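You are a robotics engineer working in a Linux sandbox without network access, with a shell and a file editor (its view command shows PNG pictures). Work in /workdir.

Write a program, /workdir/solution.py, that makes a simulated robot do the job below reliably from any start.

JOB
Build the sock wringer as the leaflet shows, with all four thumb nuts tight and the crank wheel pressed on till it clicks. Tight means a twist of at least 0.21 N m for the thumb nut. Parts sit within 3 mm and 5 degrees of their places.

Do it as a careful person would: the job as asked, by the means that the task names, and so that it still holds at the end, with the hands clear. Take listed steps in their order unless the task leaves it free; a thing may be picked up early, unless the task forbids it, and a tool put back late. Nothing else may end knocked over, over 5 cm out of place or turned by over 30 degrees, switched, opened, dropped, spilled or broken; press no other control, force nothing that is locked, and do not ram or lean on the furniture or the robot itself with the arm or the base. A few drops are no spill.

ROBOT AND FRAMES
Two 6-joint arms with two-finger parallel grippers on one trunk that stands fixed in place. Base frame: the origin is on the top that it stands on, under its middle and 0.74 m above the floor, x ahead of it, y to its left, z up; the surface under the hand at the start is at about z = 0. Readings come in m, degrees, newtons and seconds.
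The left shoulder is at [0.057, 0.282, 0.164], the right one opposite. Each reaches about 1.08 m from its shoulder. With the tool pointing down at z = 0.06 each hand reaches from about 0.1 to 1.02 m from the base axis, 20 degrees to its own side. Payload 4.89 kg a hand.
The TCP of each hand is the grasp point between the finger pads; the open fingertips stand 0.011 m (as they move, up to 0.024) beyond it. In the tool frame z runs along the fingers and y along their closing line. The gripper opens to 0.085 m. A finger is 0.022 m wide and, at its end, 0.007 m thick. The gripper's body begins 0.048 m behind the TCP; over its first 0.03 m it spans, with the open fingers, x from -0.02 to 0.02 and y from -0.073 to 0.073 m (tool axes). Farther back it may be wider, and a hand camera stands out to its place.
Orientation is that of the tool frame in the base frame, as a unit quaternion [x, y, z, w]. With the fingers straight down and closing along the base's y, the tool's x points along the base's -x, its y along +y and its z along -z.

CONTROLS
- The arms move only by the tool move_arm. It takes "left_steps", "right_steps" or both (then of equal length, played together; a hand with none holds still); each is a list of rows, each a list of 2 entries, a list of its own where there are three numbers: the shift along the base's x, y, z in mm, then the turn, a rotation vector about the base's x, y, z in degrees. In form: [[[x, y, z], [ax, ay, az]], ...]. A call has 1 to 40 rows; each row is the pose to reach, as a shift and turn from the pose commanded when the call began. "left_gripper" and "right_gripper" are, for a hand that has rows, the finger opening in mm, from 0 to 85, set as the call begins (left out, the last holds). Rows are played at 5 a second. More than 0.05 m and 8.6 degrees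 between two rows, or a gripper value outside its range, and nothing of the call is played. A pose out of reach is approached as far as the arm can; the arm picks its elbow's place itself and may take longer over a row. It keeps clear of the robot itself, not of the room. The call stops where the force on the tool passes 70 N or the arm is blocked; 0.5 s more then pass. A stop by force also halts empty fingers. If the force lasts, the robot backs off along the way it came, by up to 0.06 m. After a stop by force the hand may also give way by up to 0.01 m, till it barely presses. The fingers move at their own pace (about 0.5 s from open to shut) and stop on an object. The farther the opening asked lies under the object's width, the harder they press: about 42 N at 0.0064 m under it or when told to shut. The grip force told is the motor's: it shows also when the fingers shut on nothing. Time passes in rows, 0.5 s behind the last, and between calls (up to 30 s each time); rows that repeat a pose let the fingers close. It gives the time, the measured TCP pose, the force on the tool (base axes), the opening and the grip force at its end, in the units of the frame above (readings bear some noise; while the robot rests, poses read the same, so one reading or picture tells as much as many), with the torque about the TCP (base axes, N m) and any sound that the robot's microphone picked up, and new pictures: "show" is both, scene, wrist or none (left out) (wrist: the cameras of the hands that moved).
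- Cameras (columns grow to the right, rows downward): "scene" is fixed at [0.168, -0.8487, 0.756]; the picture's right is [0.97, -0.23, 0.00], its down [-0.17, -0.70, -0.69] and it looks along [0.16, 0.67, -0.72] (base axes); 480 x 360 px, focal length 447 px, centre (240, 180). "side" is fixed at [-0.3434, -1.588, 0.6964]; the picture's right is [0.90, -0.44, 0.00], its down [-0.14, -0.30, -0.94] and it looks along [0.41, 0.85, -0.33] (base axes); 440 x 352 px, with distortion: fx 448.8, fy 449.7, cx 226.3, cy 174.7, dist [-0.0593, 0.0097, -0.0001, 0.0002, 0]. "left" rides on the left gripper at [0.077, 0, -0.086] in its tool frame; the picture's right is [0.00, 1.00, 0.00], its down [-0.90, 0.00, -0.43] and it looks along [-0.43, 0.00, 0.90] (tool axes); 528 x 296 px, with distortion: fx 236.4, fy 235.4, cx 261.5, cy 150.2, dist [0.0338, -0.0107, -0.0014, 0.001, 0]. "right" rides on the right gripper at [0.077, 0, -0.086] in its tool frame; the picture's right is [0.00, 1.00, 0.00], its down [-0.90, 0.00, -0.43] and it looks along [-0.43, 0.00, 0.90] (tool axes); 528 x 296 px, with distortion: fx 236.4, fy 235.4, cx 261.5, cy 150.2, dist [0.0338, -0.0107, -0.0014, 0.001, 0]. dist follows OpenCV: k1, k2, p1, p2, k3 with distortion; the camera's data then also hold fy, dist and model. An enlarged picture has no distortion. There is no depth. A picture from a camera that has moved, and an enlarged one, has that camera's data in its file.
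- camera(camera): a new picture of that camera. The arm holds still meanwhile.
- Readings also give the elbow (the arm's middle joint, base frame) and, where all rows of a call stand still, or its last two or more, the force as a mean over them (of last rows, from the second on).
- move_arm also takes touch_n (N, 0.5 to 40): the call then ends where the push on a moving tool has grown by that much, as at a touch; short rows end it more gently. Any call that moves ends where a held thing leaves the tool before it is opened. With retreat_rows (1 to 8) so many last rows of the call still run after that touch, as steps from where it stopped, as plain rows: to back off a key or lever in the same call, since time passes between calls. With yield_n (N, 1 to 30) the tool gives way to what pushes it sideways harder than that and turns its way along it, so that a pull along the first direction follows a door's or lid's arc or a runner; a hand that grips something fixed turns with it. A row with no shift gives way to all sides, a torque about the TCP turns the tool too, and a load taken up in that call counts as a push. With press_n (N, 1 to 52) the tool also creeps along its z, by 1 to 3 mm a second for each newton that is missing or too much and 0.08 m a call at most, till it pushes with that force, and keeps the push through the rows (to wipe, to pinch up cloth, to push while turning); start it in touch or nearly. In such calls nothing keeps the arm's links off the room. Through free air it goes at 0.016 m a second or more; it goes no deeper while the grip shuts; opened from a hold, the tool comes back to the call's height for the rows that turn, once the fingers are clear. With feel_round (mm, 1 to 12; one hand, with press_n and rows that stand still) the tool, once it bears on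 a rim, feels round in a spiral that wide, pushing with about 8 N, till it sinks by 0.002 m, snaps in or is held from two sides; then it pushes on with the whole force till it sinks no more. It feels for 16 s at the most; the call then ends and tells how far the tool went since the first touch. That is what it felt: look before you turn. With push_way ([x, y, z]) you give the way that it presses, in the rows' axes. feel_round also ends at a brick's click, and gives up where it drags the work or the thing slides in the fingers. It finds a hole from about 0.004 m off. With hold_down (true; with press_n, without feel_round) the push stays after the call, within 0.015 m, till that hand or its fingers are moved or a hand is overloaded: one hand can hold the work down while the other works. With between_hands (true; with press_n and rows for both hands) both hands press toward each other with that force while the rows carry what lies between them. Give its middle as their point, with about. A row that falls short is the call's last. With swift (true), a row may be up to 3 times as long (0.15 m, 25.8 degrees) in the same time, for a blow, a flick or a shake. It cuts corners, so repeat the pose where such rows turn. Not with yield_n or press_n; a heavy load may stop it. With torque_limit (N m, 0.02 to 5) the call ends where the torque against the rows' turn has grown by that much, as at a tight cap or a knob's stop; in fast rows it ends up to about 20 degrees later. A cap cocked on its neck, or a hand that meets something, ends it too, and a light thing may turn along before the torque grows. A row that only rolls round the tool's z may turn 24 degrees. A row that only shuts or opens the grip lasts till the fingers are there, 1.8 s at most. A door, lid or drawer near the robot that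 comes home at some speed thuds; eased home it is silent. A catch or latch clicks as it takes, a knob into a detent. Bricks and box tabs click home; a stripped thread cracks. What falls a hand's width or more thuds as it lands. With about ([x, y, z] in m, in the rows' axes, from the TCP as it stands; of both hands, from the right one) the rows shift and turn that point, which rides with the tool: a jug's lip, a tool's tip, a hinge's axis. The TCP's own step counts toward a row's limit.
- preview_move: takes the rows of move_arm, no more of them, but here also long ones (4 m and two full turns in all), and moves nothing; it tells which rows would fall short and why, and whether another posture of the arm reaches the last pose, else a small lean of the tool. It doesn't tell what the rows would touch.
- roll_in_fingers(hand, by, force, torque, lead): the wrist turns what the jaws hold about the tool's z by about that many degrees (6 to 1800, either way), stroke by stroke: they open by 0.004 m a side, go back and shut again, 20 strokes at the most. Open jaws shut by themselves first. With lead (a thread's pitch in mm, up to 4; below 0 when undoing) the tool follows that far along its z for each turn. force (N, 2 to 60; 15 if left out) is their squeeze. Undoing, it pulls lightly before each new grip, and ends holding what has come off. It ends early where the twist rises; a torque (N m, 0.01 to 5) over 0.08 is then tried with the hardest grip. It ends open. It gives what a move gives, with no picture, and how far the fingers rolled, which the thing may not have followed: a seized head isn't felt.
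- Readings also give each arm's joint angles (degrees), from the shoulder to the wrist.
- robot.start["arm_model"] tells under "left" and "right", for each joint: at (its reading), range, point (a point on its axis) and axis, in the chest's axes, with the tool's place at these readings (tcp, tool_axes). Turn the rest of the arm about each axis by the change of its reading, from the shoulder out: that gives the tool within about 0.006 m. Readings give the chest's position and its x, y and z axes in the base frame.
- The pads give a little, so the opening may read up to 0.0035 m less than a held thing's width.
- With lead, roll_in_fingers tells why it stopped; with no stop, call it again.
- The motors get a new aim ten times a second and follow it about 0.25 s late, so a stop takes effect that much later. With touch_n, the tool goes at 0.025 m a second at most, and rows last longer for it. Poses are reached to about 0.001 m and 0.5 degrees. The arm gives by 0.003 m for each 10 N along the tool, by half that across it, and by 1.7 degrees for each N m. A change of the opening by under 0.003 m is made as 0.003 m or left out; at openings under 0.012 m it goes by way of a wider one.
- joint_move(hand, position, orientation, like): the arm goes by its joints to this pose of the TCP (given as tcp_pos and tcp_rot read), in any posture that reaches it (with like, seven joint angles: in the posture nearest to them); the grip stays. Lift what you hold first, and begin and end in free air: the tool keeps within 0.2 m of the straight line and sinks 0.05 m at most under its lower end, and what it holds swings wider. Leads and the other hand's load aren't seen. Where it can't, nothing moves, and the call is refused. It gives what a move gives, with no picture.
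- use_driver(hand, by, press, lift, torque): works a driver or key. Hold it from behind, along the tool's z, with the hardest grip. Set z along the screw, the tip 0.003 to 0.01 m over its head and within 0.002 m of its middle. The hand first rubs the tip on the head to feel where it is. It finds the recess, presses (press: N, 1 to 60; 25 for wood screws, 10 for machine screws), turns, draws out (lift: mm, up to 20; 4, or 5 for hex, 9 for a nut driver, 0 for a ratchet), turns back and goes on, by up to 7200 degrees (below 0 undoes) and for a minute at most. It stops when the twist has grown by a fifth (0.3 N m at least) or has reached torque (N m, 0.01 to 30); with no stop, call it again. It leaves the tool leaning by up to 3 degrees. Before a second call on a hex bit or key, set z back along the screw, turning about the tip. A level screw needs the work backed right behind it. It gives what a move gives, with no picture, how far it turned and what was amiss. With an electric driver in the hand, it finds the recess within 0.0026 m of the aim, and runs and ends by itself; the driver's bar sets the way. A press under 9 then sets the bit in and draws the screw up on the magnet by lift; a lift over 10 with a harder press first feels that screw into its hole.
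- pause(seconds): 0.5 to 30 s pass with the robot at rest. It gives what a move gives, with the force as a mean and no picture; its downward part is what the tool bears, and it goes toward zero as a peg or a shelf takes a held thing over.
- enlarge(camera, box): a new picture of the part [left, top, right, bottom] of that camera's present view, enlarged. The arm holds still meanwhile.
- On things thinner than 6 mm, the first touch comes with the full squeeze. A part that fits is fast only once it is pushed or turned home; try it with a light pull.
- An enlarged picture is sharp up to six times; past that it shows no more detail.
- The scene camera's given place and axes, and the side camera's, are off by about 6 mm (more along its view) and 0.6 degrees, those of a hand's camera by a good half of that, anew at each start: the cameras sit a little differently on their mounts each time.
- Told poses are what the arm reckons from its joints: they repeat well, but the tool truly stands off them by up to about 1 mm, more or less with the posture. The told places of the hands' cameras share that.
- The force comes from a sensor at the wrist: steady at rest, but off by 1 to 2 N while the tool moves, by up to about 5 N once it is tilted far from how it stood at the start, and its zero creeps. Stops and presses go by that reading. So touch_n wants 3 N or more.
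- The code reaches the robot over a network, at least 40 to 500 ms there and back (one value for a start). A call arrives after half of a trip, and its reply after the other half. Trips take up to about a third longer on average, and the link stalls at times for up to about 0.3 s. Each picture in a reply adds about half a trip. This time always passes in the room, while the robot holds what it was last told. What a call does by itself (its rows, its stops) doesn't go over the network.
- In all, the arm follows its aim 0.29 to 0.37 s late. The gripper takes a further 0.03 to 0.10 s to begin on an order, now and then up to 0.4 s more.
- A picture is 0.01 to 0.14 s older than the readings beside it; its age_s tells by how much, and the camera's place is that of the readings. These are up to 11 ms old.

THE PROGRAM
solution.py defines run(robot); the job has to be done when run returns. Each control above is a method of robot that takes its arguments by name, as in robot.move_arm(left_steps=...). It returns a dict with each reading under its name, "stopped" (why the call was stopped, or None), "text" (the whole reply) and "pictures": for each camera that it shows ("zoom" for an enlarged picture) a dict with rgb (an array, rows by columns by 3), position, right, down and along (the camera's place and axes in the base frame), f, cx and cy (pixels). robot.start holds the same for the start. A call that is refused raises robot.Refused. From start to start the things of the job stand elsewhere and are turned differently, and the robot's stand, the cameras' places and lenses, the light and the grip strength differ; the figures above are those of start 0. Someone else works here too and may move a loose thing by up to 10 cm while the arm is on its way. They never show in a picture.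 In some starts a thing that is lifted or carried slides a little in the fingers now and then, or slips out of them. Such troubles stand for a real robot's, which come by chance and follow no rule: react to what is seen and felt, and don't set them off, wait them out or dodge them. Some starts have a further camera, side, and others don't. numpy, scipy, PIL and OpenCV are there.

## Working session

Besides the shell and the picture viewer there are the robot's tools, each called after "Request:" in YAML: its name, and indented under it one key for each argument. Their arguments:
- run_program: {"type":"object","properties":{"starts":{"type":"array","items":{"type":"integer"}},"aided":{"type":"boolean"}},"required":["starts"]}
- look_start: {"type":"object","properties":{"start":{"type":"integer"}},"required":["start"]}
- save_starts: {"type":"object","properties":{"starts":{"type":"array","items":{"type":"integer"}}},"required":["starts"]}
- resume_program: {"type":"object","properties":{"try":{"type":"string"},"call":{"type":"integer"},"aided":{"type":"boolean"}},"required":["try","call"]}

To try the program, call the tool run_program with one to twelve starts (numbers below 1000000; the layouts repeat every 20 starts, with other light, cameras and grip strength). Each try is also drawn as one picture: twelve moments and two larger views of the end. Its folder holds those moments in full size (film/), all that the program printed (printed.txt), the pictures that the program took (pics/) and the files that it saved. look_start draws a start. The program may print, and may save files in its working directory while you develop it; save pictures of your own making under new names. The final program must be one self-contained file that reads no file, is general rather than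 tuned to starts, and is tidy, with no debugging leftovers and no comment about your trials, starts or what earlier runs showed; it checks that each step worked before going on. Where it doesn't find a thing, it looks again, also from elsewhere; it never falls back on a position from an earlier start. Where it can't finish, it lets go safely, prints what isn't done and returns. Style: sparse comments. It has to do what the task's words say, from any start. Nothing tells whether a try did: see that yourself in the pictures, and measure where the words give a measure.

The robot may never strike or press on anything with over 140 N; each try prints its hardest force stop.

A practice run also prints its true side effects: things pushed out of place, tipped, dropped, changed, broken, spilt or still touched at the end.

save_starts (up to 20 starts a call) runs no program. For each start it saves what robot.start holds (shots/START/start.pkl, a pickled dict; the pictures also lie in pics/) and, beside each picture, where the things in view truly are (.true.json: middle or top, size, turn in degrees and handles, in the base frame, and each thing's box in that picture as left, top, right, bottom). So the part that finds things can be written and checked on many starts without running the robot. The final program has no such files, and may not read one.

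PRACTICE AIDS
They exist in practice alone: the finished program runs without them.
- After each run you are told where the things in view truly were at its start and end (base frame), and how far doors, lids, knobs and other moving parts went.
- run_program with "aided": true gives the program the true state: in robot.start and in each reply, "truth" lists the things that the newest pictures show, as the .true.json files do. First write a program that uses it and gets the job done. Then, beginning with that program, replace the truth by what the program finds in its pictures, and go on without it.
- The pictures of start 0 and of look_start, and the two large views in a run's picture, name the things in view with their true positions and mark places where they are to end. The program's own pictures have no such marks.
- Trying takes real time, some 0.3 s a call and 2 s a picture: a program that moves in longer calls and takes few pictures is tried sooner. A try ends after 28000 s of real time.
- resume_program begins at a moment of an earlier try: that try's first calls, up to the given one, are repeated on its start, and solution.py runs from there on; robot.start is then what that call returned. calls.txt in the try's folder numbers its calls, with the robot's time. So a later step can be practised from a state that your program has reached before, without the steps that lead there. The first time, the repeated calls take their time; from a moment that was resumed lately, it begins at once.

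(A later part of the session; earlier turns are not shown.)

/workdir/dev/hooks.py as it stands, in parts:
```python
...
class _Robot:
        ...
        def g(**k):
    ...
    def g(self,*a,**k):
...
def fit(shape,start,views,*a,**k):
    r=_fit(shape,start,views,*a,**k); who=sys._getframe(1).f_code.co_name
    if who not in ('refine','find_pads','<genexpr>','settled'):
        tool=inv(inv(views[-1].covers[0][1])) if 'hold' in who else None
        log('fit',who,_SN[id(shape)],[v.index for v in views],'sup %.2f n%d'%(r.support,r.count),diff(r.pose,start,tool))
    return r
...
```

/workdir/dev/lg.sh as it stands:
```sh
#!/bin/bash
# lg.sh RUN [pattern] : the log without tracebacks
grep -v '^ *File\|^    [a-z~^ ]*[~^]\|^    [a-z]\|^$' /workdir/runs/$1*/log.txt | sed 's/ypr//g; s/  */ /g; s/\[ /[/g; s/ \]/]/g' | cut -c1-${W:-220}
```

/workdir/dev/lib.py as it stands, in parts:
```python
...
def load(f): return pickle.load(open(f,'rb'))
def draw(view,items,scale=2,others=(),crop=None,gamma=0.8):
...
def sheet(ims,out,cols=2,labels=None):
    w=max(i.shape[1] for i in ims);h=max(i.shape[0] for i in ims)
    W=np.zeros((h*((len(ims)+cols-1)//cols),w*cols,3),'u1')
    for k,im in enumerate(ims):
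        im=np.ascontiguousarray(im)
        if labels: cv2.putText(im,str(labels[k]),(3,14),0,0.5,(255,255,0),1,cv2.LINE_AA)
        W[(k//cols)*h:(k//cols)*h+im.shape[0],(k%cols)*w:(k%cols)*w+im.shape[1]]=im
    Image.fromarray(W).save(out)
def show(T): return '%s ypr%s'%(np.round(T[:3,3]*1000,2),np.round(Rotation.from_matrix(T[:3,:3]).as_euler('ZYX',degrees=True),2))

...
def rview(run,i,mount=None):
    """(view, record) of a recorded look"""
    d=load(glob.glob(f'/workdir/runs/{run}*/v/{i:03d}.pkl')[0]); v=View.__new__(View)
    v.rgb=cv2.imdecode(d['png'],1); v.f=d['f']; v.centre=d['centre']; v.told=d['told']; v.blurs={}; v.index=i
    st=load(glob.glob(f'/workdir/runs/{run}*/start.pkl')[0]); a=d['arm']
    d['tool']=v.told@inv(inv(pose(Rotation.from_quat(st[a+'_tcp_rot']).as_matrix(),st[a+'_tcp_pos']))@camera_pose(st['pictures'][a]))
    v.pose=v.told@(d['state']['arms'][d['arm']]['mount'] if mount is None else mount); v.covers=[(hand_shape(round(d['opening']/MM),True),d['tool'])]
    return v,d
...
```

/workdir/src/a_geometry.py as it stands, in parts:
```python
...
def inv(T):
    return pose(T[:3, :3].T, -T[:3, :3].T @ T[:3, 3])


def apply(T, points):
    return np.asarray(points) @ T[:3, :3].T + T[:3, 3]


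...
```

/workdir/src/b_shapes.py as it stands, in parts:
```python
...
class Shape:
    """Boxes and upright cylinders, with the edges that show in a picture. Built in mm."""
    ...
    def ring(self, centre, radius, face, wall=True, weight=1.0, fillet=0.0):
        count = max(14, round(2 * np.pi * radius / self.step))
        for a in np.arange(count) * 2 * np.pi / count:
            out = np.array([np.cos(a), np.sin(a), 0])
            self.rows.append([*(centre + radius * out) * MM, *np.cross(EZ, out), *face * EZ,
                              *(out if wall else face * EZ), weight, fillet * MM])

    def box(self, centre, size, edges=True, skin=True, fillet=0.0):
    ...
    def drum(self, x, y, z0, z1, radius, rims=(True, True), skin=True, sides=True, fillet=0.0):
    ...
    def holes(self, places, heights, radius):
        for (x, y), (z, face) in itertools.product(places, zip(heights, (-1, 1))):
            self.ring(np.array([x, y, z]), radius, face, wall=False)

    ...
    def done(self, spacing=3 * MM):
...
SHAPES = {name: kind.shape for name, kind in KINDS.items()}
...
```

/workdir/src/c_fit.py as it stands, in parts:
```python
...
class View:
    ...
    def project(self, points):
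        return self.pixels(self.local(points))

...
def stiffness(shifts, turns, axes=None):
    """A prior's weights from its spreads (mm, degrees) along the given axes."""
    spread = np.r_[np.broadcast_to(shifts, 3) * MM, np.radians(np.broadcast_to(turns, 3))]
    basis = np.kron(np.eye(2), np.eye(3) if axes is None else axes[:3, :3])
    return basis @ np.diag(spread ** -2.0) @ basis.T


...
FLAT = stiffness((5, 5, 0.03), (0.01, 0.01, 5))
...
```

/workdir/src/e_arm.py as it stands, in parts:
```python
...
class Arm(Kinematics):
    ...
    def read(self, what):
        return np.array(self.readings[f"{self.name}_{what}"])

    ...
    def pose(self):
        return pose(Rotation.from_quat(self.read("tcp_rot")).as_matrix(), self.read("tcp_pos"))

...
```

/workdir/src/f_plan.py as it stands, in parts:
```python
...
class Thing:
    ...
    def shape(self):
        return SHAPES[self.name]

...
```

View /workdir/pics/a.png

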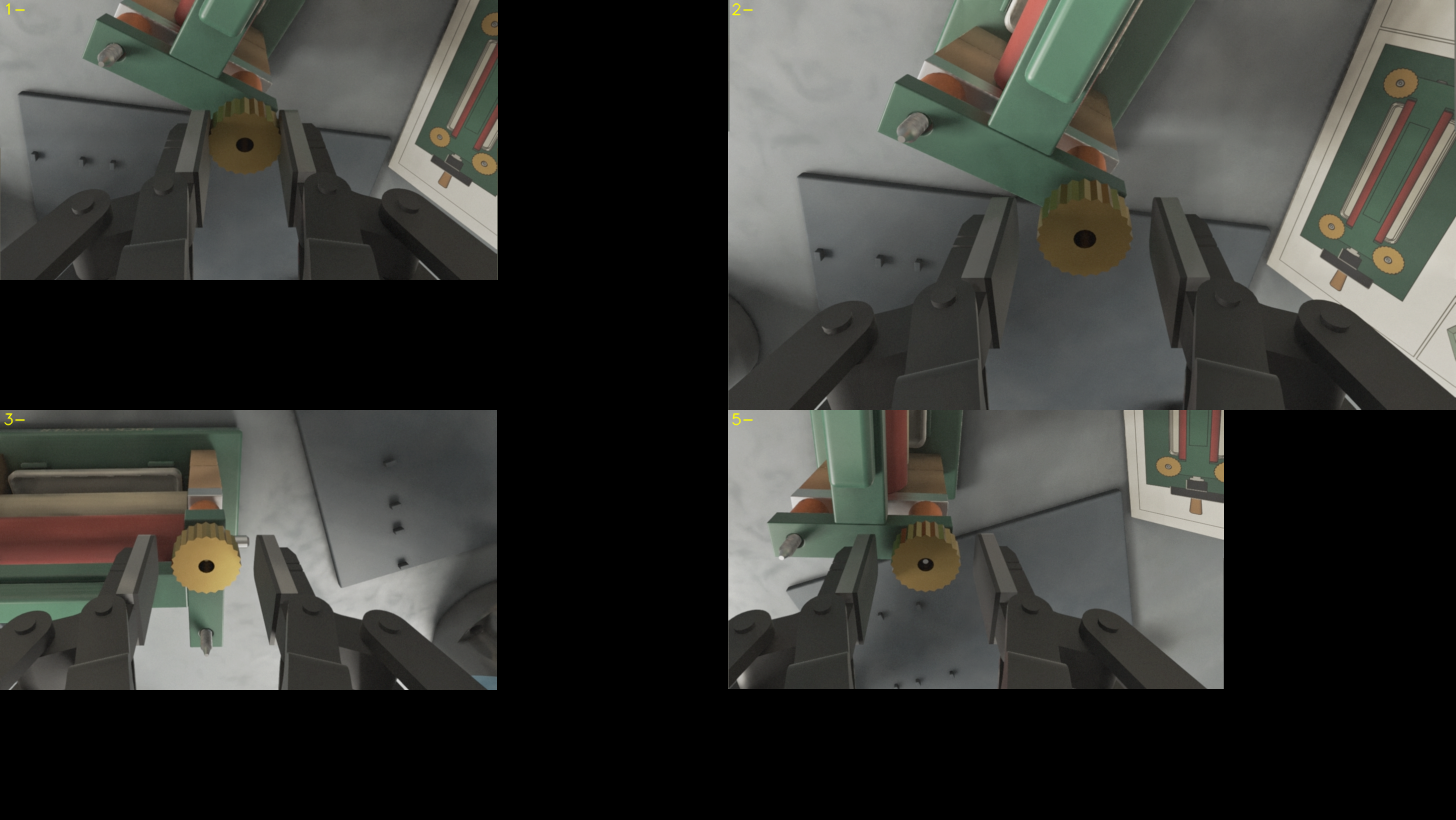

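```bash
cd /workdir; W=170 dev/lg.sh 021_start8 | grep -v 'text:\|checkpoint\|inspect\|choose\|detect\|gripper' | sed -n 1,175p
```

```text
 4 2.9 pads d[-0.78 2.25 7.63] r[-0.58 -0.11 0.13] 0.87
 8 7.0 pads d[-0.21 2.42 2.74] r[0.38 0.14 0.14] 0.85
 48 35.8 search .. ..
 48 35.8 fit_parts tray ..
 48 35.8 approach tray[477.5 -334.9 13.] [-89.9 0. -0.] Move(right w56 o68 rel68 drop0 cost0.68 final lean0 at [368.2 -97.3 21.] [-111. -0. 0.]) ..
 58 78.4 approach -> Move(right w56 o68 rel68 drop0 cost0.68 final lean0 at [368.2 -97.3 21.] [-111. -0. 0.]) 0.4s
 58 78.4 take tray[478. -334.3 13.] [-89.8 -0. -0.] Move(right w56 o68 rel68 drop0 cost0.68 final lean0 at [368.2 -97.3 21.] [-111. -0. 0.])
 63 88.1 > move_arm right 13 {'touch_n': 7} p [478.3 -334. 31.9] F [0.0, 0.3, -0.3] M [-0.05, 0.0, 0.02] o 0.0683 0.1 | 
 65 91.8 take -> True 0.0s
 65 91.8 put Move(right w56 o68 rel68 drop0 cost0.68 final lean0 at [368.2 -97.3 21.] [-111. -0. 0.]) ..
 69 96.5 fit check_hold tray [10] sup 0.79 n64 d[-0.8 -0.35 0.65] r[0.04 -0.27 -0.22]
 74 97.8 fit sight_base base [11] sup 0.72 n35 d[0.84 1.37 0.] r[-0. 0. -0.09]
 74 97.8 fit sight_base base [11] sup 0.68 n33 d[-0.03 -0.04 0.19] r[-0.03 0. -0.]
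 78 109.7 > move_arm right 33 {'touch_n': 12} p [369.4 -96. 46.6] F [-0.2, 0.2, -0.2] M [-0.02, -0.03, 0.02] o 0.0561 18.8 | 
 79 111.2 > move_arm right 6 {'touch_n': 4} p [369.7 -95.6 44.2] F [-0.1, 0.7, 0.6] M [-0.03, -0.09, 0.02] o 0.0561 19.2 | stopped in row 5 (right hand): the force on the
 84 117.0 fit check_hold tray [12] sup 0.89 n64 d[-0.06 -0.17 0.28] r[0.03 -0.48 -0.16]
 89 118.2 fit sight_base base [13] sup 0.74 n34 d[0.08 -0.04 0.] r[-0. -0. -0.03]
 89 118.2 fit sight_base base [13] sup 0.74 n34 d[-0.03 -0.03 0.13] r[-0.02 -0. 0.]
 93 130.2 > move_arm right 33 {'touch_n': 12} p [368.8 -95.5 47.4] F [-0.4, 0.7, -0.7] M [-0.09, -0.05, 0.02] o 0.0561 19.1 | 
 94 131.7 > move_arm right 7 {'touch_n': 4} p [368.9 -95.5 43.2] F [-0.4, 0.7, -0.2] M [-0.11, -0.04, 0.01] o 0.0561 19.0 | stopped in row 5 (right hand): the force on th
 99 136.5 fit verify tray [14] sup 0.99 n66 d[0.5 -0.02 1.77] r[-1.4 -3.6 0.32]
 99 136.5 fit_parts block ..
 99 136.5 approach block[416.3 227.5 26.5] [-6.5 -0. 0.] Move(left w18 o30 rel30 drop0 cost0.37 final lean0 at [340.3 -170.6 34.6] [-21.1 0. 0.]) ..
 109 148.0 approach -> Move(left w18 o30 rel30 drop0 cost0.37 final lean0 at [340.3 -170.6 34.6] [-21.1 0. 0.]) 0.4s
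 109 148.0 take block[417. 227.4 26.5] [-6.6 -0. 0.] Move(left w18 o30 rel30 drop0 cost0.37 final lean0 at [340.3 -170.6 34.6] [-21.1 0. 0.])
 114 157.6 > move_arm left 13 {'touch_n': 7} p [416.5 227.2 56.1] F [0.4, 0.0, 0.7] M [0.01, 0.08, 0.01] o 0.0303 0.1 | 
 116 161.1 take -> True 0.0s
 116 161.1 put Move(left w18 o30 rel30 drop0 cost0.37 final lean0 at [340.3 -170.6 34.6] [-21.1 0. 0.]) ..
 120 166.7 fit check_hold block [17] sup 0.90 n116 d[-0.08 0.17 0.1] r[-0.02 0.07 0.01]
 125 167.9 fit sight_base base [18] sup 0.68 n274 d[-0.21 -0.57 -0.] r[-0. -0. 0.]
 125 167.9 fit sight_base base [18] sup 0.68 n274 d[0.03 -0.02 -0.03] r[-0.01 -0.04 -0.02]
 129 174.3 > move_arm left 5 {'touch_n': 5} p [339.6 -170.6 188.5] F [0.1, 0.0, -0.1] M [0.0, 0.02, 0.01] o 0.018 34.6 | 
 129 174.3 at 140 d[-1.14 0.71 -124.12] r[0.13 -0.05 0.04]
 130 176.0 > move_arm left 5 {'touch_n': 5} p [339.5 -171.6 177.1] F [0.3, 0.6, 0.0] M [-0.09, 0.06, 0.02] o 0.018 34.8 | 
 130 176.0 at 128 d[-1.3 -0.28 -112.72] r[0.13 -0.05 0.04]
 131 177.4 > move_arm left 4 {'touch_n': 5} p [339.5 -171.4 173.1] F [0.3, 0.4, 0.8] M [-0.05, 0.05, 0.02] o 0.018 34.6 | stopped in row 4 (left hand): the force on the t
 131 177.4 bottom 0.12454538518762054 d[-0.77 0.93 -108.72] r[-0.41 0.17 0.05]
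 132 187.2 > move_arm left 3 {'press_n': 7, 'feel_round': 2, 'push_way': [0, 0, -1]} p [338.3 -172. 93.1] F [-0.4, 0.1, 0.1] M [0.04, 0.11, 0.02] o 0.018 35.1 | 
 133 189.1 > move_arm left 6 {'touch_n': 12} p [338.3 -171.7 70.6] F [0.2, 0.3, -0.2] M [0.03, 0.07, 0.01] o 0.018 34.9 | 
 134 191.1 > move_arm left 7 {'touch_n': 4} p [338.3 -171.9 65.2] F [0.4, 0.4, 0.7] M [-0.03, 0.09, 0.0] o 0.018 35.1 | stopped in row 7 (left hand): the force on the too
 139 195.8 fit verify block [19] sup 0.93 n97 d[-0.49 -0.28 0.71] r[0.05 0.02 -0.04]
 139 195.8 approach block[452. 321.5 26.5] [-6.8 -0. 0.] Move(left w18 o30 rel30 drop0 cost0.35 final lean0 at [397.6 -21.8 34.5] [-21.1 0. 0.]) ..
 148 203.7 approach -> Move(left w18 o30 rel30 drop0 cost0.35 final lean0 at [397.6 -21.8 34.5] [-21.1 0. 0.]) 0.3s
 148 203.7 take block[453. 321.1 26.5] [-7. -0. -0.] Move(left w18 o30 rel30 drop0 cost0.35 final lean0 at [397.6 -21.8 34.5] [-21.1 0. 0.])
 153 213.2 > move_arm left 13 {'touch_n': 7} p [453.2 321.4 56.5] F [0.0, 0.1, 0.4] M [0.0, 0.0, 0.02] o 0.0299 0.1 | 
 155 216.7 take -> True 0.0s
 155 216.7 put Move(left w18 o30 rel30 drop0 cost0.35 final lean0 at [397.6 -21.8 34.5] [-21.1 0. 0.]) ..
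 159 221.5 fit check_hold block [22] sup 0.91 n117 d[-0.41 0.55 -0.12] r[0.05 0.2 0.06]
 164 222.7 fit sight_base base [23] sup 0.73 n202 d[0.14 -0.49 0.] r[0. -0. -0.29]
 164 222.7 fit sight_base base [23] sup 0.74 n204 d[0.06 0.07 0.04] r[0.02 -0.07 0.04]
 168 229.3 > move_arm left 5 {'touch_n': 5} p [398.1 -21.7 188.5] F [0.1, 0.2, 0.0] M [-0.01, 0.02, 0.01] o 0.018 34.4 | 
 168 229.3 at 140 d[0.24 0.92 -123.88] r[-0.04 0.1 -0.23]
 169 230.9 > move_arm left 5 {'touch_n': 5} p [398.1 -21.8 176.9] F [0.2, 0.1, -0.1] M [0.0, 0.06, 0.01] o 0.018 34.9 | 
 169 230.9 at 128 d[0.16 0.82 -112.28] r[-0.04 0.1 0.24]
 170 232.4 > move_arm left 4 {'touch_n': 5} p [396.9 -22.4 168.7] F [0.2, 0.3, 0.0] M [-0.03, 0.03, 0.0] o 0.018 35.0 | 
 170 232.4 at 120 d[0.25 0.17 -104.08] r[-0.24 -0.33 0.24]
 171 238.0 > move_arm left 25 {'touch_n': 12} p [397. -22.5 70.1] F [0.3, 0.2, -0.4] M [-0.03, 0.03, 0.01] o 0.018 34.1 | 
 172 239.7 > move_arm left 6 {'touch_n': 4} p [397. -22.5 64.9] F [0.9, 0.1, 1.0] M [-0.02, 0.1, 0.01] o 0.018 34.8 | stopped in row 6 (left hand): the force on the tool 
 177 244.5 fit verify block [24] sup 0.89 n105 d[-0.78 0.45 0.47] r[0.02 0.01 -0.05]
 177 244.5 fit_parts lower roller ..
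 177 244.5 approach lower roller[223.4 -374.8 25.9] [-89.8 90. 0.] Move(right w36 o48 rel48 drop0 cost1.77 final lean12 at [368.8 -97. 46.] [-21.3 75. 90.]) ..
 187 259.9 approach -> Move(right w36 o48 rel48 drop0 cost1.76 final lean12 at [368.8 -97. 46.] [-21.3 75. 90.]) 1.9s
 187 259.9 take lower roller[223.9 -374.4 25.9] [-89.7 90. 0.] Move(right w36 o48 rel48 drop0 cost1.76 final lean12 at [368.8 -97. 46.] [-21.3 75. 90.])
 192 271.0 > move_arm right 13 {'touch_n': 7} p [228.4 -371.4 42.1] F [0.4, 0.0, -0.6] M [0.04, 0.08, 0.02] o 0.0479 0.1 | 
 194 274.5 take -> True 0.0s
 194 274.5 put Move(right w36 o48 rel48 drop0 cost1.76 final lean12 at [368.8 -97. 46.] [-21.3 75. 90.]) ..
 198 279.4 fit check_hold lower roller [27] sup 0.91 n75 d[-0.09 -0.35 -0.4] r[-0.01 0.04 0.05]
 202 280.7 fit sight_base base [28] sup 0.72 n124 d[0.21 1.27 0.] r[-0. -0. 0.4]
 202 280.7 fit sight_base base [28] sup 0.74 n125 d[0.03 -0.02 0.19] r[-0. -0.06 -0.02]
 206 291.9 > move_arm right 30 {'touch_n': 12} p [369.5 -93.5 68.7] F [0.0, 0.1, -2.8] M [0.01, 0.0, 0.02] o 0.0357 32.1 | 
 207 293.7 > move_arm right 6 {'touch_n': 4} p [368.8 -93.8 63.3] F [0.4, -0.2, -3.3] M [0.04, 0.08, 0.0] o 0.0357 32.6 | stopped in row 6 (right hand): the force on the 
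 212 298.4 fit verify lower roller [29] sup 0.90 n122 d[-0.24 -1.06 -0.22] r[0.93 2.34 0.08]
 212 298.4 fit_parts block ..
 212 298.4 approach block[444.4 178.5 26.5] [0.2 0. 0.] Move(left w18 o30 rel30 drop0 cost0.16 final lean0 at [340.3 -170.4 71.7] [-21. 0. 0.]) ..
 222 310.0 approach -> Move(left w18 o30 rel30 drop0 cost0.16 final lean0 at [340.3 -170.4 71.7] [-21. 0. 0.]) 0.3s
 222 310.0 take block[444.8 178.3 26.5] [0.1 0. -0.] Move(left w18 o30 rel30 drop0 cost0.16 final lean0 at [340.3 -170.4 71.7] [-21. 0. 0.])
 227 319.6 > move_arm left 13 {'touch_n': 7} p [444.7 178.6 49.9] F [0.3, 0.0, 0.1] M [-0.01, 0.04, 0.02] o 0.0299 0.1 | 
 229 323.3 take -> True 0.0s
 229 323.3 put Move(left w18 o30 rel30 drop0 cost0.16 final lean0 at [340.3 -170.4 71.7] [-21. 0. 0.]) ..
 233 328.6 fit check_hold block [32] sup 0.87 n117 d[-0.4 0.62 -0.28] r[0.02 0.18 -0.04]
 238 329.8 fit sight_base base [33] sup 0.68 n211 d[-0.27 -0.92 0.] r[-0. -0. -0.03]
 238 329.8 fit sight_base base [33] sup 0.70 n206 d[0.03 -0.02 -0.01] r[-0.01 -0.06 -0.03]
 242 336.2 > move_arm left 5 {'touch_n': 5} p [340.1 -170.6 181.6] F [0.5, 0.1, -0.1] M [-0.02, 0.07, 0.01] o 0.018 34.3 | 
 242 336.2 at 140 d[-0.44 1.11 -86.88] r[-0.09 0.2 0.08]
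 243 337.8 > move_arm left 5 {'touch_n': 5} p [339.4 -171.6 170.2] F [0.4, 0.0, 0.0] M [0.0, 0.05, 0.02] o 0.018 34.6 | 
 243 337.8 at 128 d[-0.26 -0.69 -75.48] r[0.36 0.11 0.08]
 244 339.1 > move_arm left 4 {'touch_n': 5} p [339.2 -171.5 166.7] F [0.6, -0.4, 1.1] M [0.06, 0.08, 0.02] o 0.018 34.5 | stopped in row 4 (left hand): the force on the t
 244 339.1 bottom 0.124705640773833 d[-0.6 -0.55 -71.98] r[0.28 -0.34 0.08]
 245 347.6 > move_arm left 3 {'press_n': 7, 'feel_round': 2, 'push_way': [0, 0, -1]} p [338.5 -171.5 94.7] F [0.6, 0.0, 0.4] M [-0.01, 0.1, 0.01] o 0.018 34.5 | stopped i
 246 348.7 > move_arm left 2 {'touch_n': 4} p [338.6 -171.4 94.7] F [0.7, 0.2, 0.4] M [-0.02, 0.11, 0.01] o 0.018 34.1 | stopped in row 2 (left hand): the force on the to
 251 353.4 fit verify block [34] sup 0.89 n112 d[-1.3 0.05 0.84] r[0.24 0.6 -0.03]
 251 353.4 approach block[421.7 81.5 26.5] [49.5 -0. -0.] Move(left w18 o30 rel30 drop0 cost0.35 final lean0 at [397.3 -21.9 71.5] [-21. 0. 0.]) ..
 260 360.9 approach -> Move(left w18 o30 rel30 drop0 cost0.35 final lean0 at [397.3 -21.9 71.5] [-21. 0. 0.]) 0.3s
 260 360.9 take block[421.3 81. 26.5] [49.4 0. -0.] Move(left w18 o30 rel30 drop0 cost0.35 final lean0 at [397.3 -21.9 71.5] [-21. 0. 0.])
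 265 370.5 > move_arm left 13 {'touch_n': 7} p [421.6 81.3 49.4] F [0.5, 0.1, 0.5] M [-0.01, 0.08, 0.02] o 0.0303 0.1 | 
 267 373.9 take -> True 0.0s
 267 373.9 put Move(left w18 o30 rel30 drop0 cost0.35 final lean0 at [397.3 -21.9 71.5] [-21. 0. 0.]) ..
 271 379.5 fit check_hold block [37] sup 0.89 n116 d[-0.34 0.11 0.33] r[-0.06 0.05 0.04]
 276 380.7 fit sight_base base [38] sup 0.72 n165 d[0.09 -0.23 0.] r[0. -0. -0.38]
 276 380.7 fit sight_base base [38] sup 0.76 n161 d[0.11 0.16 0.07] r[0.05 -0.11 0.07]
 280 387.1 > move_arm left 5 {'touch_n': 5} p [397.4 -22.8 182.2] F [0.4, -0.2, 0.1] M [0.03, 0.06, 0.02] o 0.018 34.5 | 
 280 387.1 at 140 d[0.4 -0.91 -87.39] r[0.22 0.09 -0.19]
 281 388.9 > move_arm left 5 {'touch_n': 5} p [397.3 -22.5 169.8] F [0.5, -0.1, 0.2] M [0.02, 0.05, 0.01] o 0.018 34.2 | 
 281 388.9 at 128 d[-0.18 -0.32 -74.99] r[0. -0.45 0.4]
 282 390.4 > move_arm left 4 {'touch_n': 5} p [397.6 -22.1 166.1] F [0.1, 0.4, 1.0] M [-0.03, 0.04, 0.02] o 0.018 34.2 | stopped in row 4 (left hand): the force on the to
 282 390.4 bottom 0.12413486116387194 d[0.48 0.45 -71.29] r[-0.23 0.17 -0.19]
 283 403.8 > move_arm left 3 {'press_n': 7, 'feel_round': 2, 'push_way': [0, 0, -1]} p [396.3 -21.1 94.4] F [0.5, -0.8, 0.5] M [0.08, 0.08, 0.01] o 0.018 34.1 | stopped i
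 284 405.0 > move_arm left 2 {'touch_n': 4} p [396.2 -21.1 94.4] F [0.6, -0.6, 0.5] M [0.09, 0.1, 0.01] o 0.018 34.7 | stopped in row 2 (left hand): the force on the tool
 289 409.7 fit verify block [39] sup 0.86 n113 d[-1.82 1.25 0.68] r[0.06 0.89 0.23]
 289 409.7 fit_parts drive roller ..
 289 409.7 approach drive roller[291.4 -375.2 25.9] [90.2 90. -180.] Move(right w36 o48 rel48 drop0 cost0.85 final lean0 at [368.6 -96.8 83.1] [-21.3 82.5 90.]) ..
 299 424.0 approach -> Move(right w36 o48 rel48 drop0 cost0.85 final lean0 at [368.6 -96.8 83.1] [-21.3 82.5 90.]) 1.2s
 299 424.0 take drive roller[292.3 -374.4 25.9] [-89.5 90. 0.] Move(right w36 o48 rel48 drop0 cost0.85 final lean0 at [368.6 -96.8 83.1] [-21.3 82.5 90.])
 304 434.5 > move_arm right 13 {'touch_n': 7} p [294.4 -375.2 39.5] F [-0.1, 0.7, -0.2] M [-0.09, -0.03, 0.03] o 0.0479 0.0 | 
 306 438.0 take -> True 0.0s
 306 438.0 put Move(right w36 o48 rel48 drop0 cost0.85 final lean0 at [368.6 -96.8 83.1] [-21.3 82.5 90.]) ..
 310 442.9 fit check_hold drive roller [42] sup 0.92 n67 d[0.06 -0.81 -0.55] r[-0. 0.13 -0.02]
 317 444.1 fit sight_base base [43] sup 0.90 n82 d[0.49 0.91 0.] r[-0. 0. 0.39]
 317 444.1 fit sight_base base [43] sup 0.90 n84 d[0. 0.02 0.22] r[0. -0. 0.01]
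 321 453.7 > move_arm right 20 {'touch_n': 12} p [368.2 -96.7 103.5] F [-0.8, 1.1, 0.8] M [0.14, -0.06, 0.08] o 0.036 32.1 | 
 322 455.5 > move_arm right 7 {'touch_n': 4} p [367.8 -96.8 97.2] F [-0.7, 0.9, -2.4] M [-0.12, -0.1, 0.0] o 0.036 32.5 | stopped in row 6 (right hand): the force on the 
 327 460.3 fit verify drive roller [44] sup 0.86 n104 d[0.1 -0.69 0.57] r[-0.36 0.15 -0.38]
 327 460.3 fit_parts plate ..
 327 460.3 approach plate[344.7 145.2 13.] [-90. 0. -0.] Move(left w80 o85 rel85 drop0 cost0.81 final lean0 at [340.4 -170.6 95.2] [159. 0. 0.]) ..
 335 472.6 approach -> Move(left w80 o85 rel85 drop0 cost0.81 final lean0 at [340.4 -170.6 95.2] [159. 0. 0.]) 0.6s
 335 472.6 take plate[344.9 145.4 13.] [-89.9 0. -0.] Move(left w80 o85 rel85 drop0 cost0.81 final lean0 at [340.4 -170.6 95.2] [159. 0. 0.])
 340 482.4 > move_arm left 13 {'touch_n': 7} p [345. 145.5 24.7] F [0.2, 0.0, 0.9] M [0.01, 0.04, 0.02] o 0.0853 0.1 | 
 342 486.1 take -> True 0.0s
 342 486.1 put Move(left w80 o85 rel85 drop0 cost0.81 final lean0 at [340.4 -170.6 95.2] [159. 0. 0.]) ..
 346 493.5 fit check_hold plate [47] sup 0.68 n118 d[-1.8 0.35 1.96] r[0.01 0.34 -0.05]
 351 494.7 fit sight_base base [48] sup 0.66 n88 d[-0.31 -1.22 0.] r[-0. -0. -0.06]
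 351 494.7 fit sight_base base [48] sup 0.74 n88 d[-0.32 -0.7 0.32] r[-0.04 -0.06 -0.1]
 355 501.1 > move_arm left 5 {'touch_n': 5} p [339.3 -170.2 159.3] F [0.5, 0.0, 0.1] M [-0.01, 0.07, 0.02] o 0.0799 32.5 | 
 355 501.1 at 140 d[0.18 -0.8 -50.51] r[0.36 0.21 -0.16]
 356 502.7 > move_arm left 5 {'touch_n': 5} p [339.3 -171.3 147.1] F [0.0, 0.3, -0.1] M [-0.04, -0.01, 0.02] o 0.0799 32.0 | 
 356 502.7 at 128 d[-1.11 0.16 -38.31] r[-0.36 -0.15 0.32]
 357 504.4 > move_arm left 4 {'touch_n': 5} p [340.2 -170.9 141.4] F [-0.2, 0.3, 1.0] M [-0.01, 0.03, 0.0] o 0.0799 32.3 | stopped in row 4 (left hand): the force on the 
 357 504.4 bottom 0.1224697140045163 d[-0.05 0.66 -32.61] r[-0.09 0.45 -0.16]
 358 510.2 > move_arm left 3 {'press_n': 7, 'feel_round': 2, 'push_way': [0, 0, -1]} p [339.4 -171.2 106.3] F [0.4, 0.1, 1.0] M [0.0, 0.06, 0.04] o 0.0799 32.5 | stopped 
 359 511.0 > move_arm left 1 {'touch_n': 4} p [339.5 -171.2 106.3] F [0.5, 0.3, 1.8] M [0.02, 0.16, 0.02] o 0.0799 32.2 | 
 363 515.8 fit verify plate [49] sup 0.73 n91 d[0.5 0.06 -1.75] r[3.7 -1.8 -0.06]
 363 515.8 approach plate[321.6 235.1 13.] [-14.1 0. 0.] Move(right w80 o85 rel85 drop0 cost0.98 final lean0 at [397.1 -23.1 95.3] [-21.1 0. 0.]) ..
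 373 534.2 approach -> Move(right w80 o85 rel85 drop0 cost0.98 final lean0 at [397.1 -23.1 95.3] [-21.1 0. 0.]) 0.5s
 373 534.2 take plate[322.5 235.8 13.] [-13.8 -0. -0.] Move(right w80 o85 rel85 drop0 cost0.98 final lean0 at [397.1 -23.1 95.3] [-21.1 0. 0.])
 378 543.8 > move_arm right 13 {'touch_n': 7} p [323. 235.8 25.1] F [0.5, 0.8, -0.5] M [-0.11, 0.08, 0.01] o 0.0847 0.0 | 
 380 547.3 take -> True 0.0s
 380 547.3 put Move(right w80 o85 rel85 drop0 cost0.98 final lean0 at [397.1 -23.1 95.3] [-21.1 0. 0.]) ..
 384 551.6 fit check_hold plate [52] sup 0.72 n112 d[-1.18 -0.13 1.12] r[-0.04 -0.01 0.05]
 389 552.9 fit sight_base base [53] sup 0.84 n86 d[0.75 1.76 0.] r[-0. -0. 0.38]
 389 552.9 fit sight_base base [53] sup 0.87 n86 d[-0.03 0.1 0.24] r[-0.03 -0.1 -0.14]
 393 559.2 > move_arm right 5 {'touch_n': 5} p [397.1 -22.6 158.9] F [0.0, 0.2, -0.8] M [-0.03, 0.0, 0.02] o 0.0799 32.1 | 
 393 559.2 at 140 d[0.24 0.03 -49.84] r[-0. -0.26 0.09]
 394 560.9 > move_arm right 5 {'touch_n': 5} p [397.5 -21.6 152.1] F [-0.5, 1.1, -1.4] M [-0.08, 0.01, -0.01] o 0.0799 31.3 | stopped in row 5 (right hand): the force on 
 394 560.9 bottom 0.13283001466627894 d[-0.4 0.18 -43.04] r[-0.23 0.27 0.09]
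 395 567.6 > move_arm right 3 {'press_n': 7, 'feel_round': 4, 'push_way': [0, 0, -1]} p [397.3 -20.7 107.] F [0.1, 0.4, 1.1] M [-0.06, 0.01, 0.01] o 0.0799 32.4 | stopped
 396 568.5 > move_arm right 1 {'touch_n': 4} p [397.4 -20.7 107.] F [-0.1, 0.3, 2.6] M [-0.12, -0.03, 0.0] o 0.0799 32.1 | 
 400 573.2 fit verify plate [54] sup 0.94 n75 d[0.8 0.1 -1.58] r[-2.58 0.96 -0.02]
 400 573.2 fit_parts spring ..
 400 573.2 approach spring[278.7 118.3 16.] [-0. 0. -0.] Move(left w18 o30 rel30 drop0 cost0.22 final lean0 at [367.4 -180.9 108.2] [-65.9 0. 0.]) ..
 408 592.5 approach -> Move(left w18 o30 rel30 drop0 cost0.22 final lean0 at [367.4 -180.9 108.2] [-65.9 0. 0.]) 0.7s
 408 592.5 take spring[279. 118.4 16.] [0. 0. -0.] Move(left w18 o30 rel30 drop0 cost0.22 final lean0 at [367.4 -180.9 108.2] [-65.9 0. 0.])
 413 602.4 > move_arm left 13 {'touch_n': 7} p [279.1 119. 35.8] F [0.6, 0.6, 0.9] M [-0.08, 0.08, 0.01] o 0.0299 0.0 | 
 415 606.5 take -> True 0.0s
 415 606.5 put Move(left w18 o30 rel30 drop0 cost0.22 final lean0 at [367.4 -180.9 108.2] [-65.9 0. 0.]) ..
 419 612.1 fit check_hold spring [57] sup 0.47 n38 d[-1.12 0. 0.81] r[0.01 0.13 -0.]
 424 613.3 fit sight_base base [58] sup 0.65 n89 d[0.4 -0.09 -0.] r[0. 0. 0.08]
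 424 613.3 fit sight_base base [58] sup 0.68 n89 d[0.07 0.12 -0.3] r[0.04 0.01 -0.06]
 428 619.7 > move_arm left 5 {'touch_n': 5} p [368.2 -179.5 168.5] F [0.3, 0.0, 0.8] M [-0.01, 0.04, 0.02] o 0.015 19.9 | 
 428 619.7 at 140 d[-0.14 0.18 -39.99] r[-0.18 -0.03 -0.21]
 429 621.0 > move_arm left 5 {'touch_n': 5} p [368.4 -179.8 166.5] F [0.9, 0.1, 0.7] M [-0.01, 0.11, 0.0] o 0.015 20.8 | stopped in row 4 (left hand): the force on the to
 429 621.0 bottom 0.13795366725284075 d[-0.34 0.05 -37.99] r[0.1 0.2 -0.31]
 430 628.5 > move_arm left 3 {'press_n': 7, 'feel_round': 4, 'push_way': [0, 0, -1]} p [366.4 -181.6 127.6] F [-0.2, 0.7, 1.5] M [-0.06, 0.04, 0.03] o 0.0177 26.5 | stopp
 431 629.7 > move_arm left 2 {'touch_n': 4} p [366.4 -181.6 127.6] F [0.1, 0.4, 0.8] M [-0.04, 0.05, 0.02] o 0.0177 26.9 | stopped in row 2 (left hand): the force on the 
 436 634.4 fit verify spring [59] sup 0.74 n42 d[-1.19 -1.24 -0.88] r[-0.22 -0.46 -5.04]
 436 634.4 approach spring[300.4 317.1 16.] [0. 0. -0.] Move(left w18 o30 rel30 drop0 cost0.42 final lean0 at [424.9 -31.4 107.7] [-35.8 0. 0.]) ..
```

```bash
cd /workdir; cat dev/t32.py; cat > dev/t34.py <<'E'
exec(open('/workdir/dev/lib.py').read())
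ims=[]
for i in (47,52,57,62,83,78):
    v,d=rview('021_start8',i); a=d['state']['arms'][d['arm']]; n=d['state']['things'][a['held']][0]; T=d['tool']@a['hold']
    sc=700/max(v.rgb.shape[:2]); print(i,n,v.rgb.shape,show(a['hold']))
    im=draw(v,[(SHAPES[n],T)],2)
    px=v.project(apply(T,SHAPES[n].cloud))*2; lo=np.maximum(px.min(0)-25,0).astype(int); hi=(px.max(0)+25).astype(int)
    im=im[lo[1]:hi[1],lo[0]:hi[0]]; s=min(740/im.shape[1],440/im.shape[0]); ims.append(cv2.resize(im,None,fx=s,fy=s,interpolation=cv2.INTER_AREA if s<1 else cv2.INTER_CUBIC))
sheet(ims,'/workdir/pics/a.png',2)
E
python3 dev/t34.py
```

```text
exec(open('/workdir/dev/lib.py').read())
def roller(R,h,f,end=91,sr=4):
    s=Shape(3); s.drum(0,0,-h,h,R,fillet=f); s.drum(0,0,-end,end,4,rims=(False,False),skin=False,sides=False); s.outline(0,0,-end+2,end-2,sr,sr,.5)
    for z,face in ((-end,-1),(end,1)): s.ring(np.array([0,0,z]),sr,face,weight=.5,fillet=1)
    return s.done(.02)
recs=[]
for run,ids in (('019_start3',(27,28)),('019_start8',(23,24)),('019_start8',(25,26)),('019_start8',(27,28)),('019_start13',(23,24))):
    V=[rview(run,i) for i in ids]; T=[t[1] for t in V[1][1]['state']['things'] if t[0]=='lower roller'][0]; recs.append(([v for v,d in V],T))
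for P in eval(sys.argv[1]):
    S=roller(*P); out=[]
    for V,T in recs:
        f=fit(S,T,V,(),(3,2,1,.7,.5),stiffness(4,3)); out.append((f.support,f.pose[2,3]*1000,np.degrees(abs(f.pose[2,2]))))
    print(P,np.round(np.mean(out,0),3),np.round(np.std(out,0),2))
im=draw(V[1],[(S,f.pose)],3); sheet([im[100:550,500:1100],im[1150:1600,500:1100]],'pics/a.png',2)
47 plate (295, 999, 3) [ 0.08  0.04 11.5 ] ypr[ -89.61   -0.   -179.77]
52 plate (295, 992, 3) [ 0.1  0.4 12.4] ypr[ -90.04    0.07 -179.91]
57 spring (557, 527, 3) [ 0.05 -0.49 19.9 ] ypr[ 179.77    0.   -179.77]
62 spring (556, 527, 3) [-0.03  0.39 19.8 ] ypr[-180.      0.34 -179.66]
83 nut (559, 527, 3) [ 0.18 -0.26 20.7 ] ypr[134.61  -0.24 179.73]
78 bridge (494, 527, 3) [-0.08  0.13 31.3 ] ypr[   0.25    0.24 -179.76]
```

View /workdir/pics/a.png

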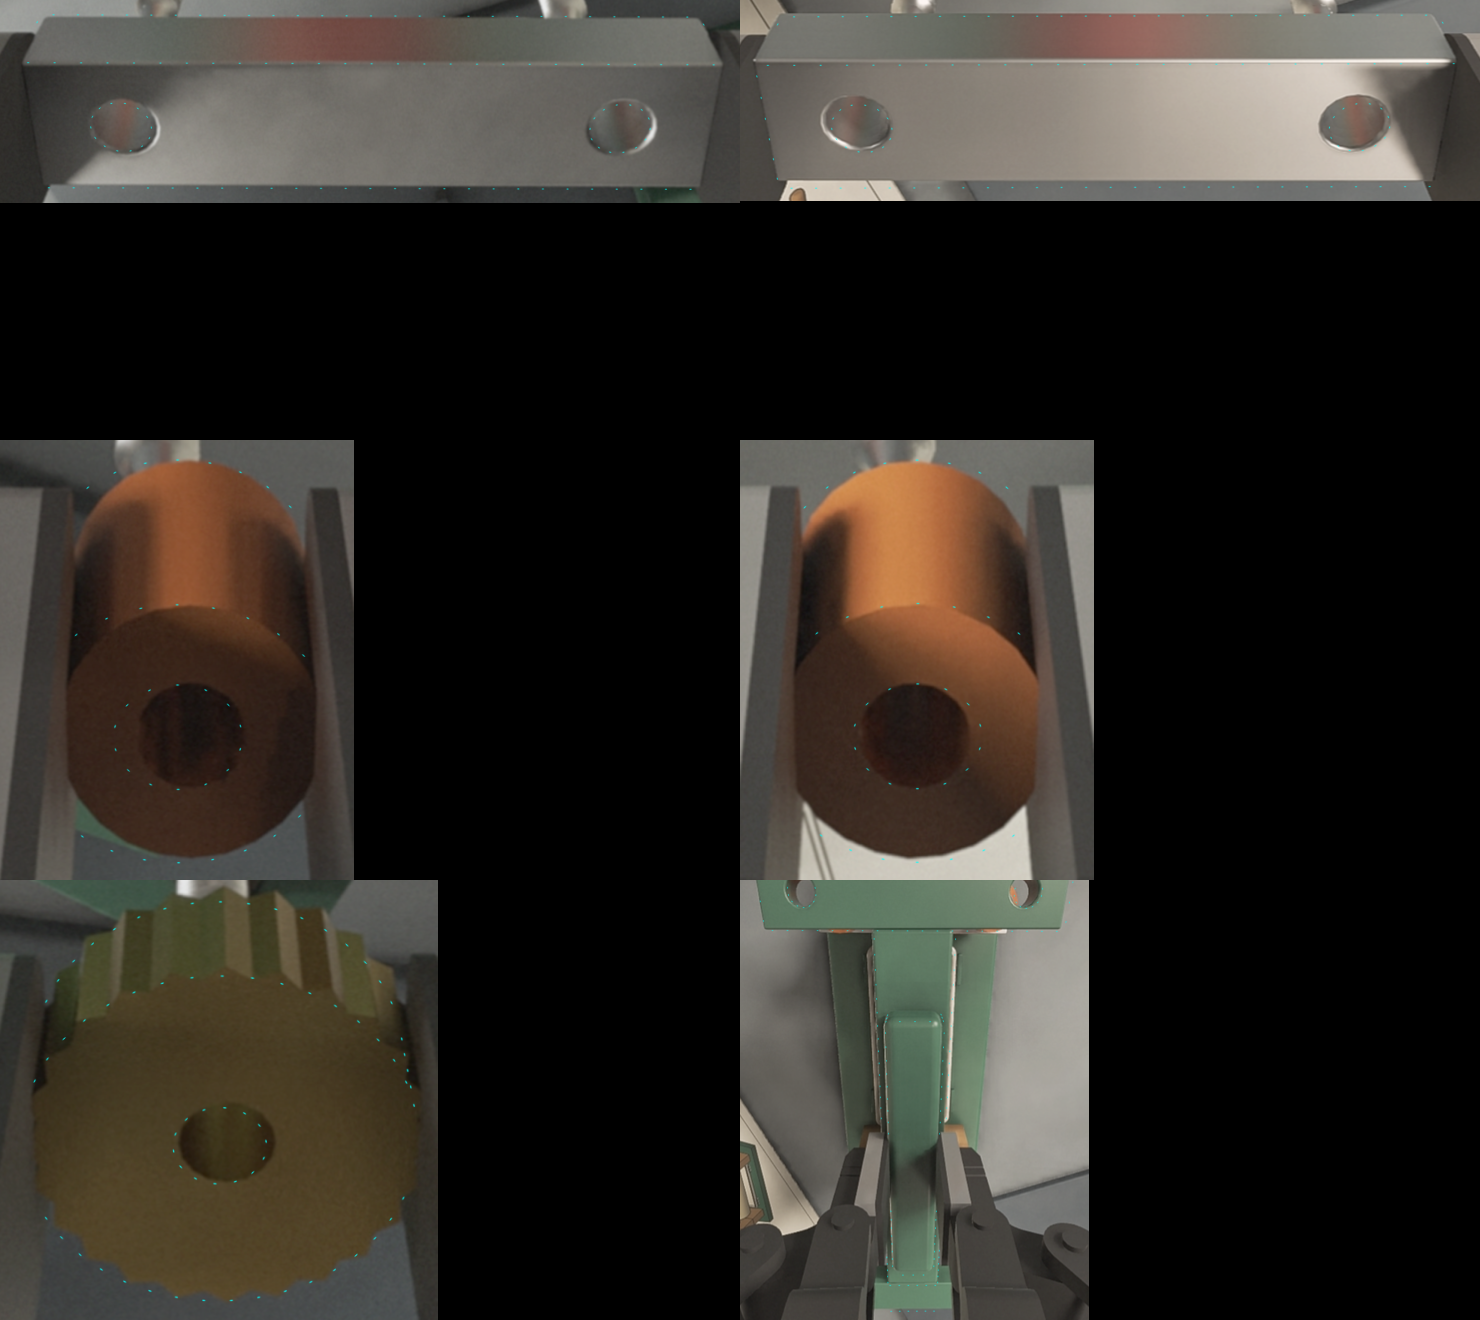

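```bash
cd /workdir; cat > dev/t35.py <<'E'
exec(open('/workdir/dev/lib.py').read())
def recs(name,runs=('021_start8',)):
    out=[]
    for run in runs:
        n=len(glob.glob(f'/workdir/runs/{run}/v/*.pkl')); R=[rview(run,i) for i in range(1,n+1)]
        for i,(v,d) in enumerate(R):
            a=d['state']['arms'][d['arm']]
            if d['why']=='check_hold' and d['state']['things'][a['held']][0]==name and R[i-1][1]['why']=='approach':
                k=a['held']; T=R[i-1][1]['state']['things'][k][1]
                O=[(SHAPES[t[0]],t[1]) for j,t in enumerate(R[i-1][1]['state']['things']) if j!=k]
                out.append(([R[i-2][0],R[i-1][0]],T,O,v,d['tool'],a['hold']))
    return out
def test(make,Ps,RR):
    for P in Ps:
        S=make(*P); o=[]
        for V,T,O,v,tool,hold in RR:
            f=fit(S,T,V,O,(1.5,1,.7,.5),FLAT); g=fit(S,f.pose,V,O,(1,.7,.5),stiffness(3,.1))
            h=fit(S,tool@hold,[v],(),(1.5,1,.7,.5),stiffness((1,.3,1),(.2,.5,.2),tool))
            o.append([f.support,(g.pose[2,3]-f.pose[2,3])*1000,h.support,*((inv(tool)@h.pose)[:3,3]-hold[:3,3])[[0,2]]*1000])
        print(P,np.round(np.mean(o,0),2),np.round(np.std(o,0),2))
def plate(L,W,H,f,r):
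    s=Shape(3); s.box((0,0,0),(L,W,H),fillet=f); s.holes([(-29,0),(29,0)],(-H/2,H/2),r); return s.done()
def nut(R,r,w):
    s=Shape(2); s.drum(0,0,-2.5,7.5,R); s.drum(0,0,-7.5,-2.5,7,rims=(True,False),skin=False)
    for z,face in ((-7.5,-1),(7.5,1)): s.ring(np.array([0,0,z]),r,face,wall=False,weight=w)
    return s.done()
def spring(R,r,f):
    s=Shape(2); s.drum(0,0,-8,8,R,fillet=f); s.holes([(0,0)],(-8,8),r); return s.done()
if __name__=='__main__':
    RR=recs('plate'); test(plate,[(80,18,10,0,3.5),(80,18,10,.5,3.7),(80,18,10,.5,3.9),(80,17.5,10,0,3.7),(80,17,10,0,3.7),(80,17,10,.5,3.7),(80,17.5,10,.5,3.7),(80,17,10,0,3.9),(80,17.5,10,0,3.9),(80,17.5,9.5,0,3.9)],RR)
    RR=recs('nut'); test(nut,[(13.6,3.2,1),(13.6,3.2,3),(13.8,3.2,3),(13.4,3.2,3),(13.6,3.3,3),(13.6,3.1,3)],RR)
    RR=recs('spring'); test(spring,[(9,3.65,0),(8.9,3.6,0),(8.9,3.5,0),(9,3.5,0),(9,3.6,.4)],RR)
E
python3 dev/t35.py
```

```text
(80, 18, 10, 0, 3.5) [ 0.82 -0.7   0.73 -0.81  1.58] [0.06 0.2  0.   0.38 0.02]
(80, 18, 10, 0.5, 3.7) [ 0.89 -0.25  0.8  -0.08  0.61] [0.   0.09 0.   0.32 0.01]
(80, 18, 10, 0.5, 3.9) [ 0.86 -0.22  0.83 -0.04  0.56] [0.02 0.2  0.01 0.31 0.02]
(80, 17.5, 10, 0, 3.7) [ 0.85 -0.36  0.8   0.04  0.54] [0.04 0.04 0.   0.41 0.09]
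(80, 17, 10, 0, 3.7) [ 0.66 -0.49  0.75  0.95 -0.65] [0.07 0.03 0.01 0.19 0.15]
(80, 17, 10, 0.5, 3.7) [ 0.61 -0.24  0.64  1.03 -0.41] [0.04 0.13 0.01 0.17 0.27]
(80, 17.5, 10, 0.5, 3.7) [ 0.77 -0.23  0.79  0.92 -0.65] [0.07 0.07 0.03 0.24 0.14]
(80, 17, 10, 0, 3.9) [ 0.64 -0.41  0.76  0.83 -0.5 ] [0.07 0.13 0.   0.29 0.01]
(80, 17.5, 10, 0, 3.9) [ 0.8  -0.35  0.82  0.04  0.52] [0.07 0.21 0.01 0.36 0.03]
(80, 17.5, 9.5, 0, 3.9) [ 0.81 -0.15  0.81  0.65 -0.37] [0.07 0.18 0.02 0.33 0.02]
(13.6, 3.2, 1) [ 0.5  -0.5   0.41  0.25  0.12] [0. 0. 0. 0. 0.]
(13.6, 3.2, 3) [ 0.61 -0.55  0.54  0.53 -0.34] [0. 0. 0. 0. 0.]
(13.8, 3.2, 3) [ 0.6  -0.51  0.53  0.58 -0.4 ] [0. 0. 0. 0. 0.]
(13.4, 3.2, 3) [ 0.58 -0.54  0.53  0.92 -0.8 ] [0. 0. 0. 0. 0.]
(13.6, 3.3, 3) [ 0.6  -0.5   0.55  0.25  0.07] [0. 0. 0. 0. 0.]
(13.6, 3.1, 3) [ 0.58 -0.24  0.48  0.51 -0.28] [0. 0. 0. 0. 0.]
(9, 3.65, 0) [ 0.79 -0.64  0.44 -0.64  0.77] [0.06 0.46 0.05 0.19 0.33]
(8.9, 3.6, 0) [ 0.85 -0.2   0.47 -0.55  0.73] [0.08 0.32 0.06 0.22 0.24]
(8.9, 3.5, 0) [ 0.85 -0.19  0.47 -0.57  0.78] [0.08 0.31 0.06 0.27 0.16]
(9, 3.5, 0) [ 0.8  -0.55  0.44 -0.65  0.79] [0.06 0.45 0.06 0.21 0.27]
(9, 3.6, 0.4) [ 0.82 -0.35  0.48 -0.47  0.61] [0.07 0.35 0.05 0.25 0.26]
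```

```bash
cd /workdir; ls shots | head -30; cat > dev/t36.py <<'E'
exec(open('/workdir/dev/lib.py').read())
for s in range(20):
    S=load(f'/workdir/data/survey{s}.pkl')['views']; out={}
    for v in S:
        for t in v.get('truth') or []:
            n=t.get('name') or t.get('thing')
            if n in('wringer base','crank wheel') or 'leaf' in n: out[n]=(t.get('middle') or t.get('top'),t.get('turned',t.get('turn')))
    if s==0: print(S[0]['truth'][0])
    print(s,out)
E
python3 dev/t36.py; sed -n 1,40p dev/t13.py; ls data pics | head -80
```

```text
0
1
10
11
12
13
14
15
16
17
18
19
2
3
4
5
6
7
8
9
{'name': 'wringer base', 'centre': [0.34, -0.141, 0.069], 'size': [0.22, 0.11, 0.139], 'yaw': -83.0, 'tilt': 0, 'foot_top_z': [0.0, 0.139]}
0 {'wringer base': (None, None)}
1 {'wringer base': (None, None)}
2 {'wringer base': (None, None)}
3 {'wringer base': (None, None)}
4 {'wringer base': (None, None)}
5 {'wringer base': (None, None)}
6 {'wringer base': (None, None)}
7 {'wringer base': (None, None)}
8 {'wringer base': (None, None)}
9 {'wringer base': (None, None)}
10 {'wringer base': (None, None)}
11 {'wringer base': (None, None)}
12 {'wringer base': (None, None)}
13 {'wringer base': (None, None)}
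14 {'wringer base': (None, None)}
15 {'wringer base': (None, None)}
16 {'wringer base': (None, None)}
17 {'wringer base': (None, None)}
18 {'wringer base': (None, None)}
19 {'wringer base': (None, None)}
exec(open('/workdir/dev/lib.py').read())
for s in map(int,sys.argv[1:]):
    vs,truth=survey_views(s); B=Bench.__new__(Bench); B.things=[]; line=[]; t0=time.time()
    for name,kind in KINDS.items():
        t=time.time()
        F=detect(name,vs,FAR_SIDE if name=='leaflet' else TABLE,B.ground,B.others(),kind.count)
        for f in F:
            if believed(f): B.things.append(Thing(name,B.settled(name,f,vs,B.others())))
        line.append(name[:6]+':'+','.join('%s%d/%d'%('' if believed(f) else '!!',f.support*100,f.colour*100) for f in F))
    print(s,'%.0fs'%(time.time()-t0),' '.join(line),'MISSING',B.missing(),flush=True)
    pickle.dump([(t.name,t.pose) for t in B.things],open(f'data/scene{s}.pkl','wb'))
    sheet([cv2.resize(draw(v,B.others(),1,B.others()),None,fx=.5,fy=.5,interpolation=cv2.INTER_AREA) for v in vs],f'pics/d{s}.png',2)
data:
mount0.pkl
mount0b.pkl
prev.pkl
scene0.pkl
scene1.pkl
scene10.pkl
scene11.pkl
scene12.pkl
scene13.pkl
scene14.pkl
scene15.pkl
scene16.pkl
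scene17.pkl
scene18.pkl
scene19.pkl
scene2.pkl
scene3.pkl
scene4.pkl
scene5.pkl
scene6.pkl
scene7.pkl
scene8.pkl
scene9.pkl
survey0.pkl
survey1.pkl
survey10.pkl
survey11.pkl
survey12.pkl
survey13.pkl
survey14.pkl
survey15.pkl
survey16.pkl
survey17.pkl
survey18.pkl
survey19.pkl
survey2.pkl
survey3.pkl
survey4.pkl
survey5.pkl
survey6.pkl
survey7.pkl
survey8.pkl
survey9.pkl

pics:
a.png
b.png
d0.png
d1.png
d10.png
d11.png
d12.png
d13.png
d14.png
d15.png
d16.png
d17.png
d18.png
d19.png
d2.png
d3.png
d4.png
d5.png
d6.png
d7.png
d8.png
d9.png
leaf.png
leafa.png
leafb.png
m0.png
m1.png
```

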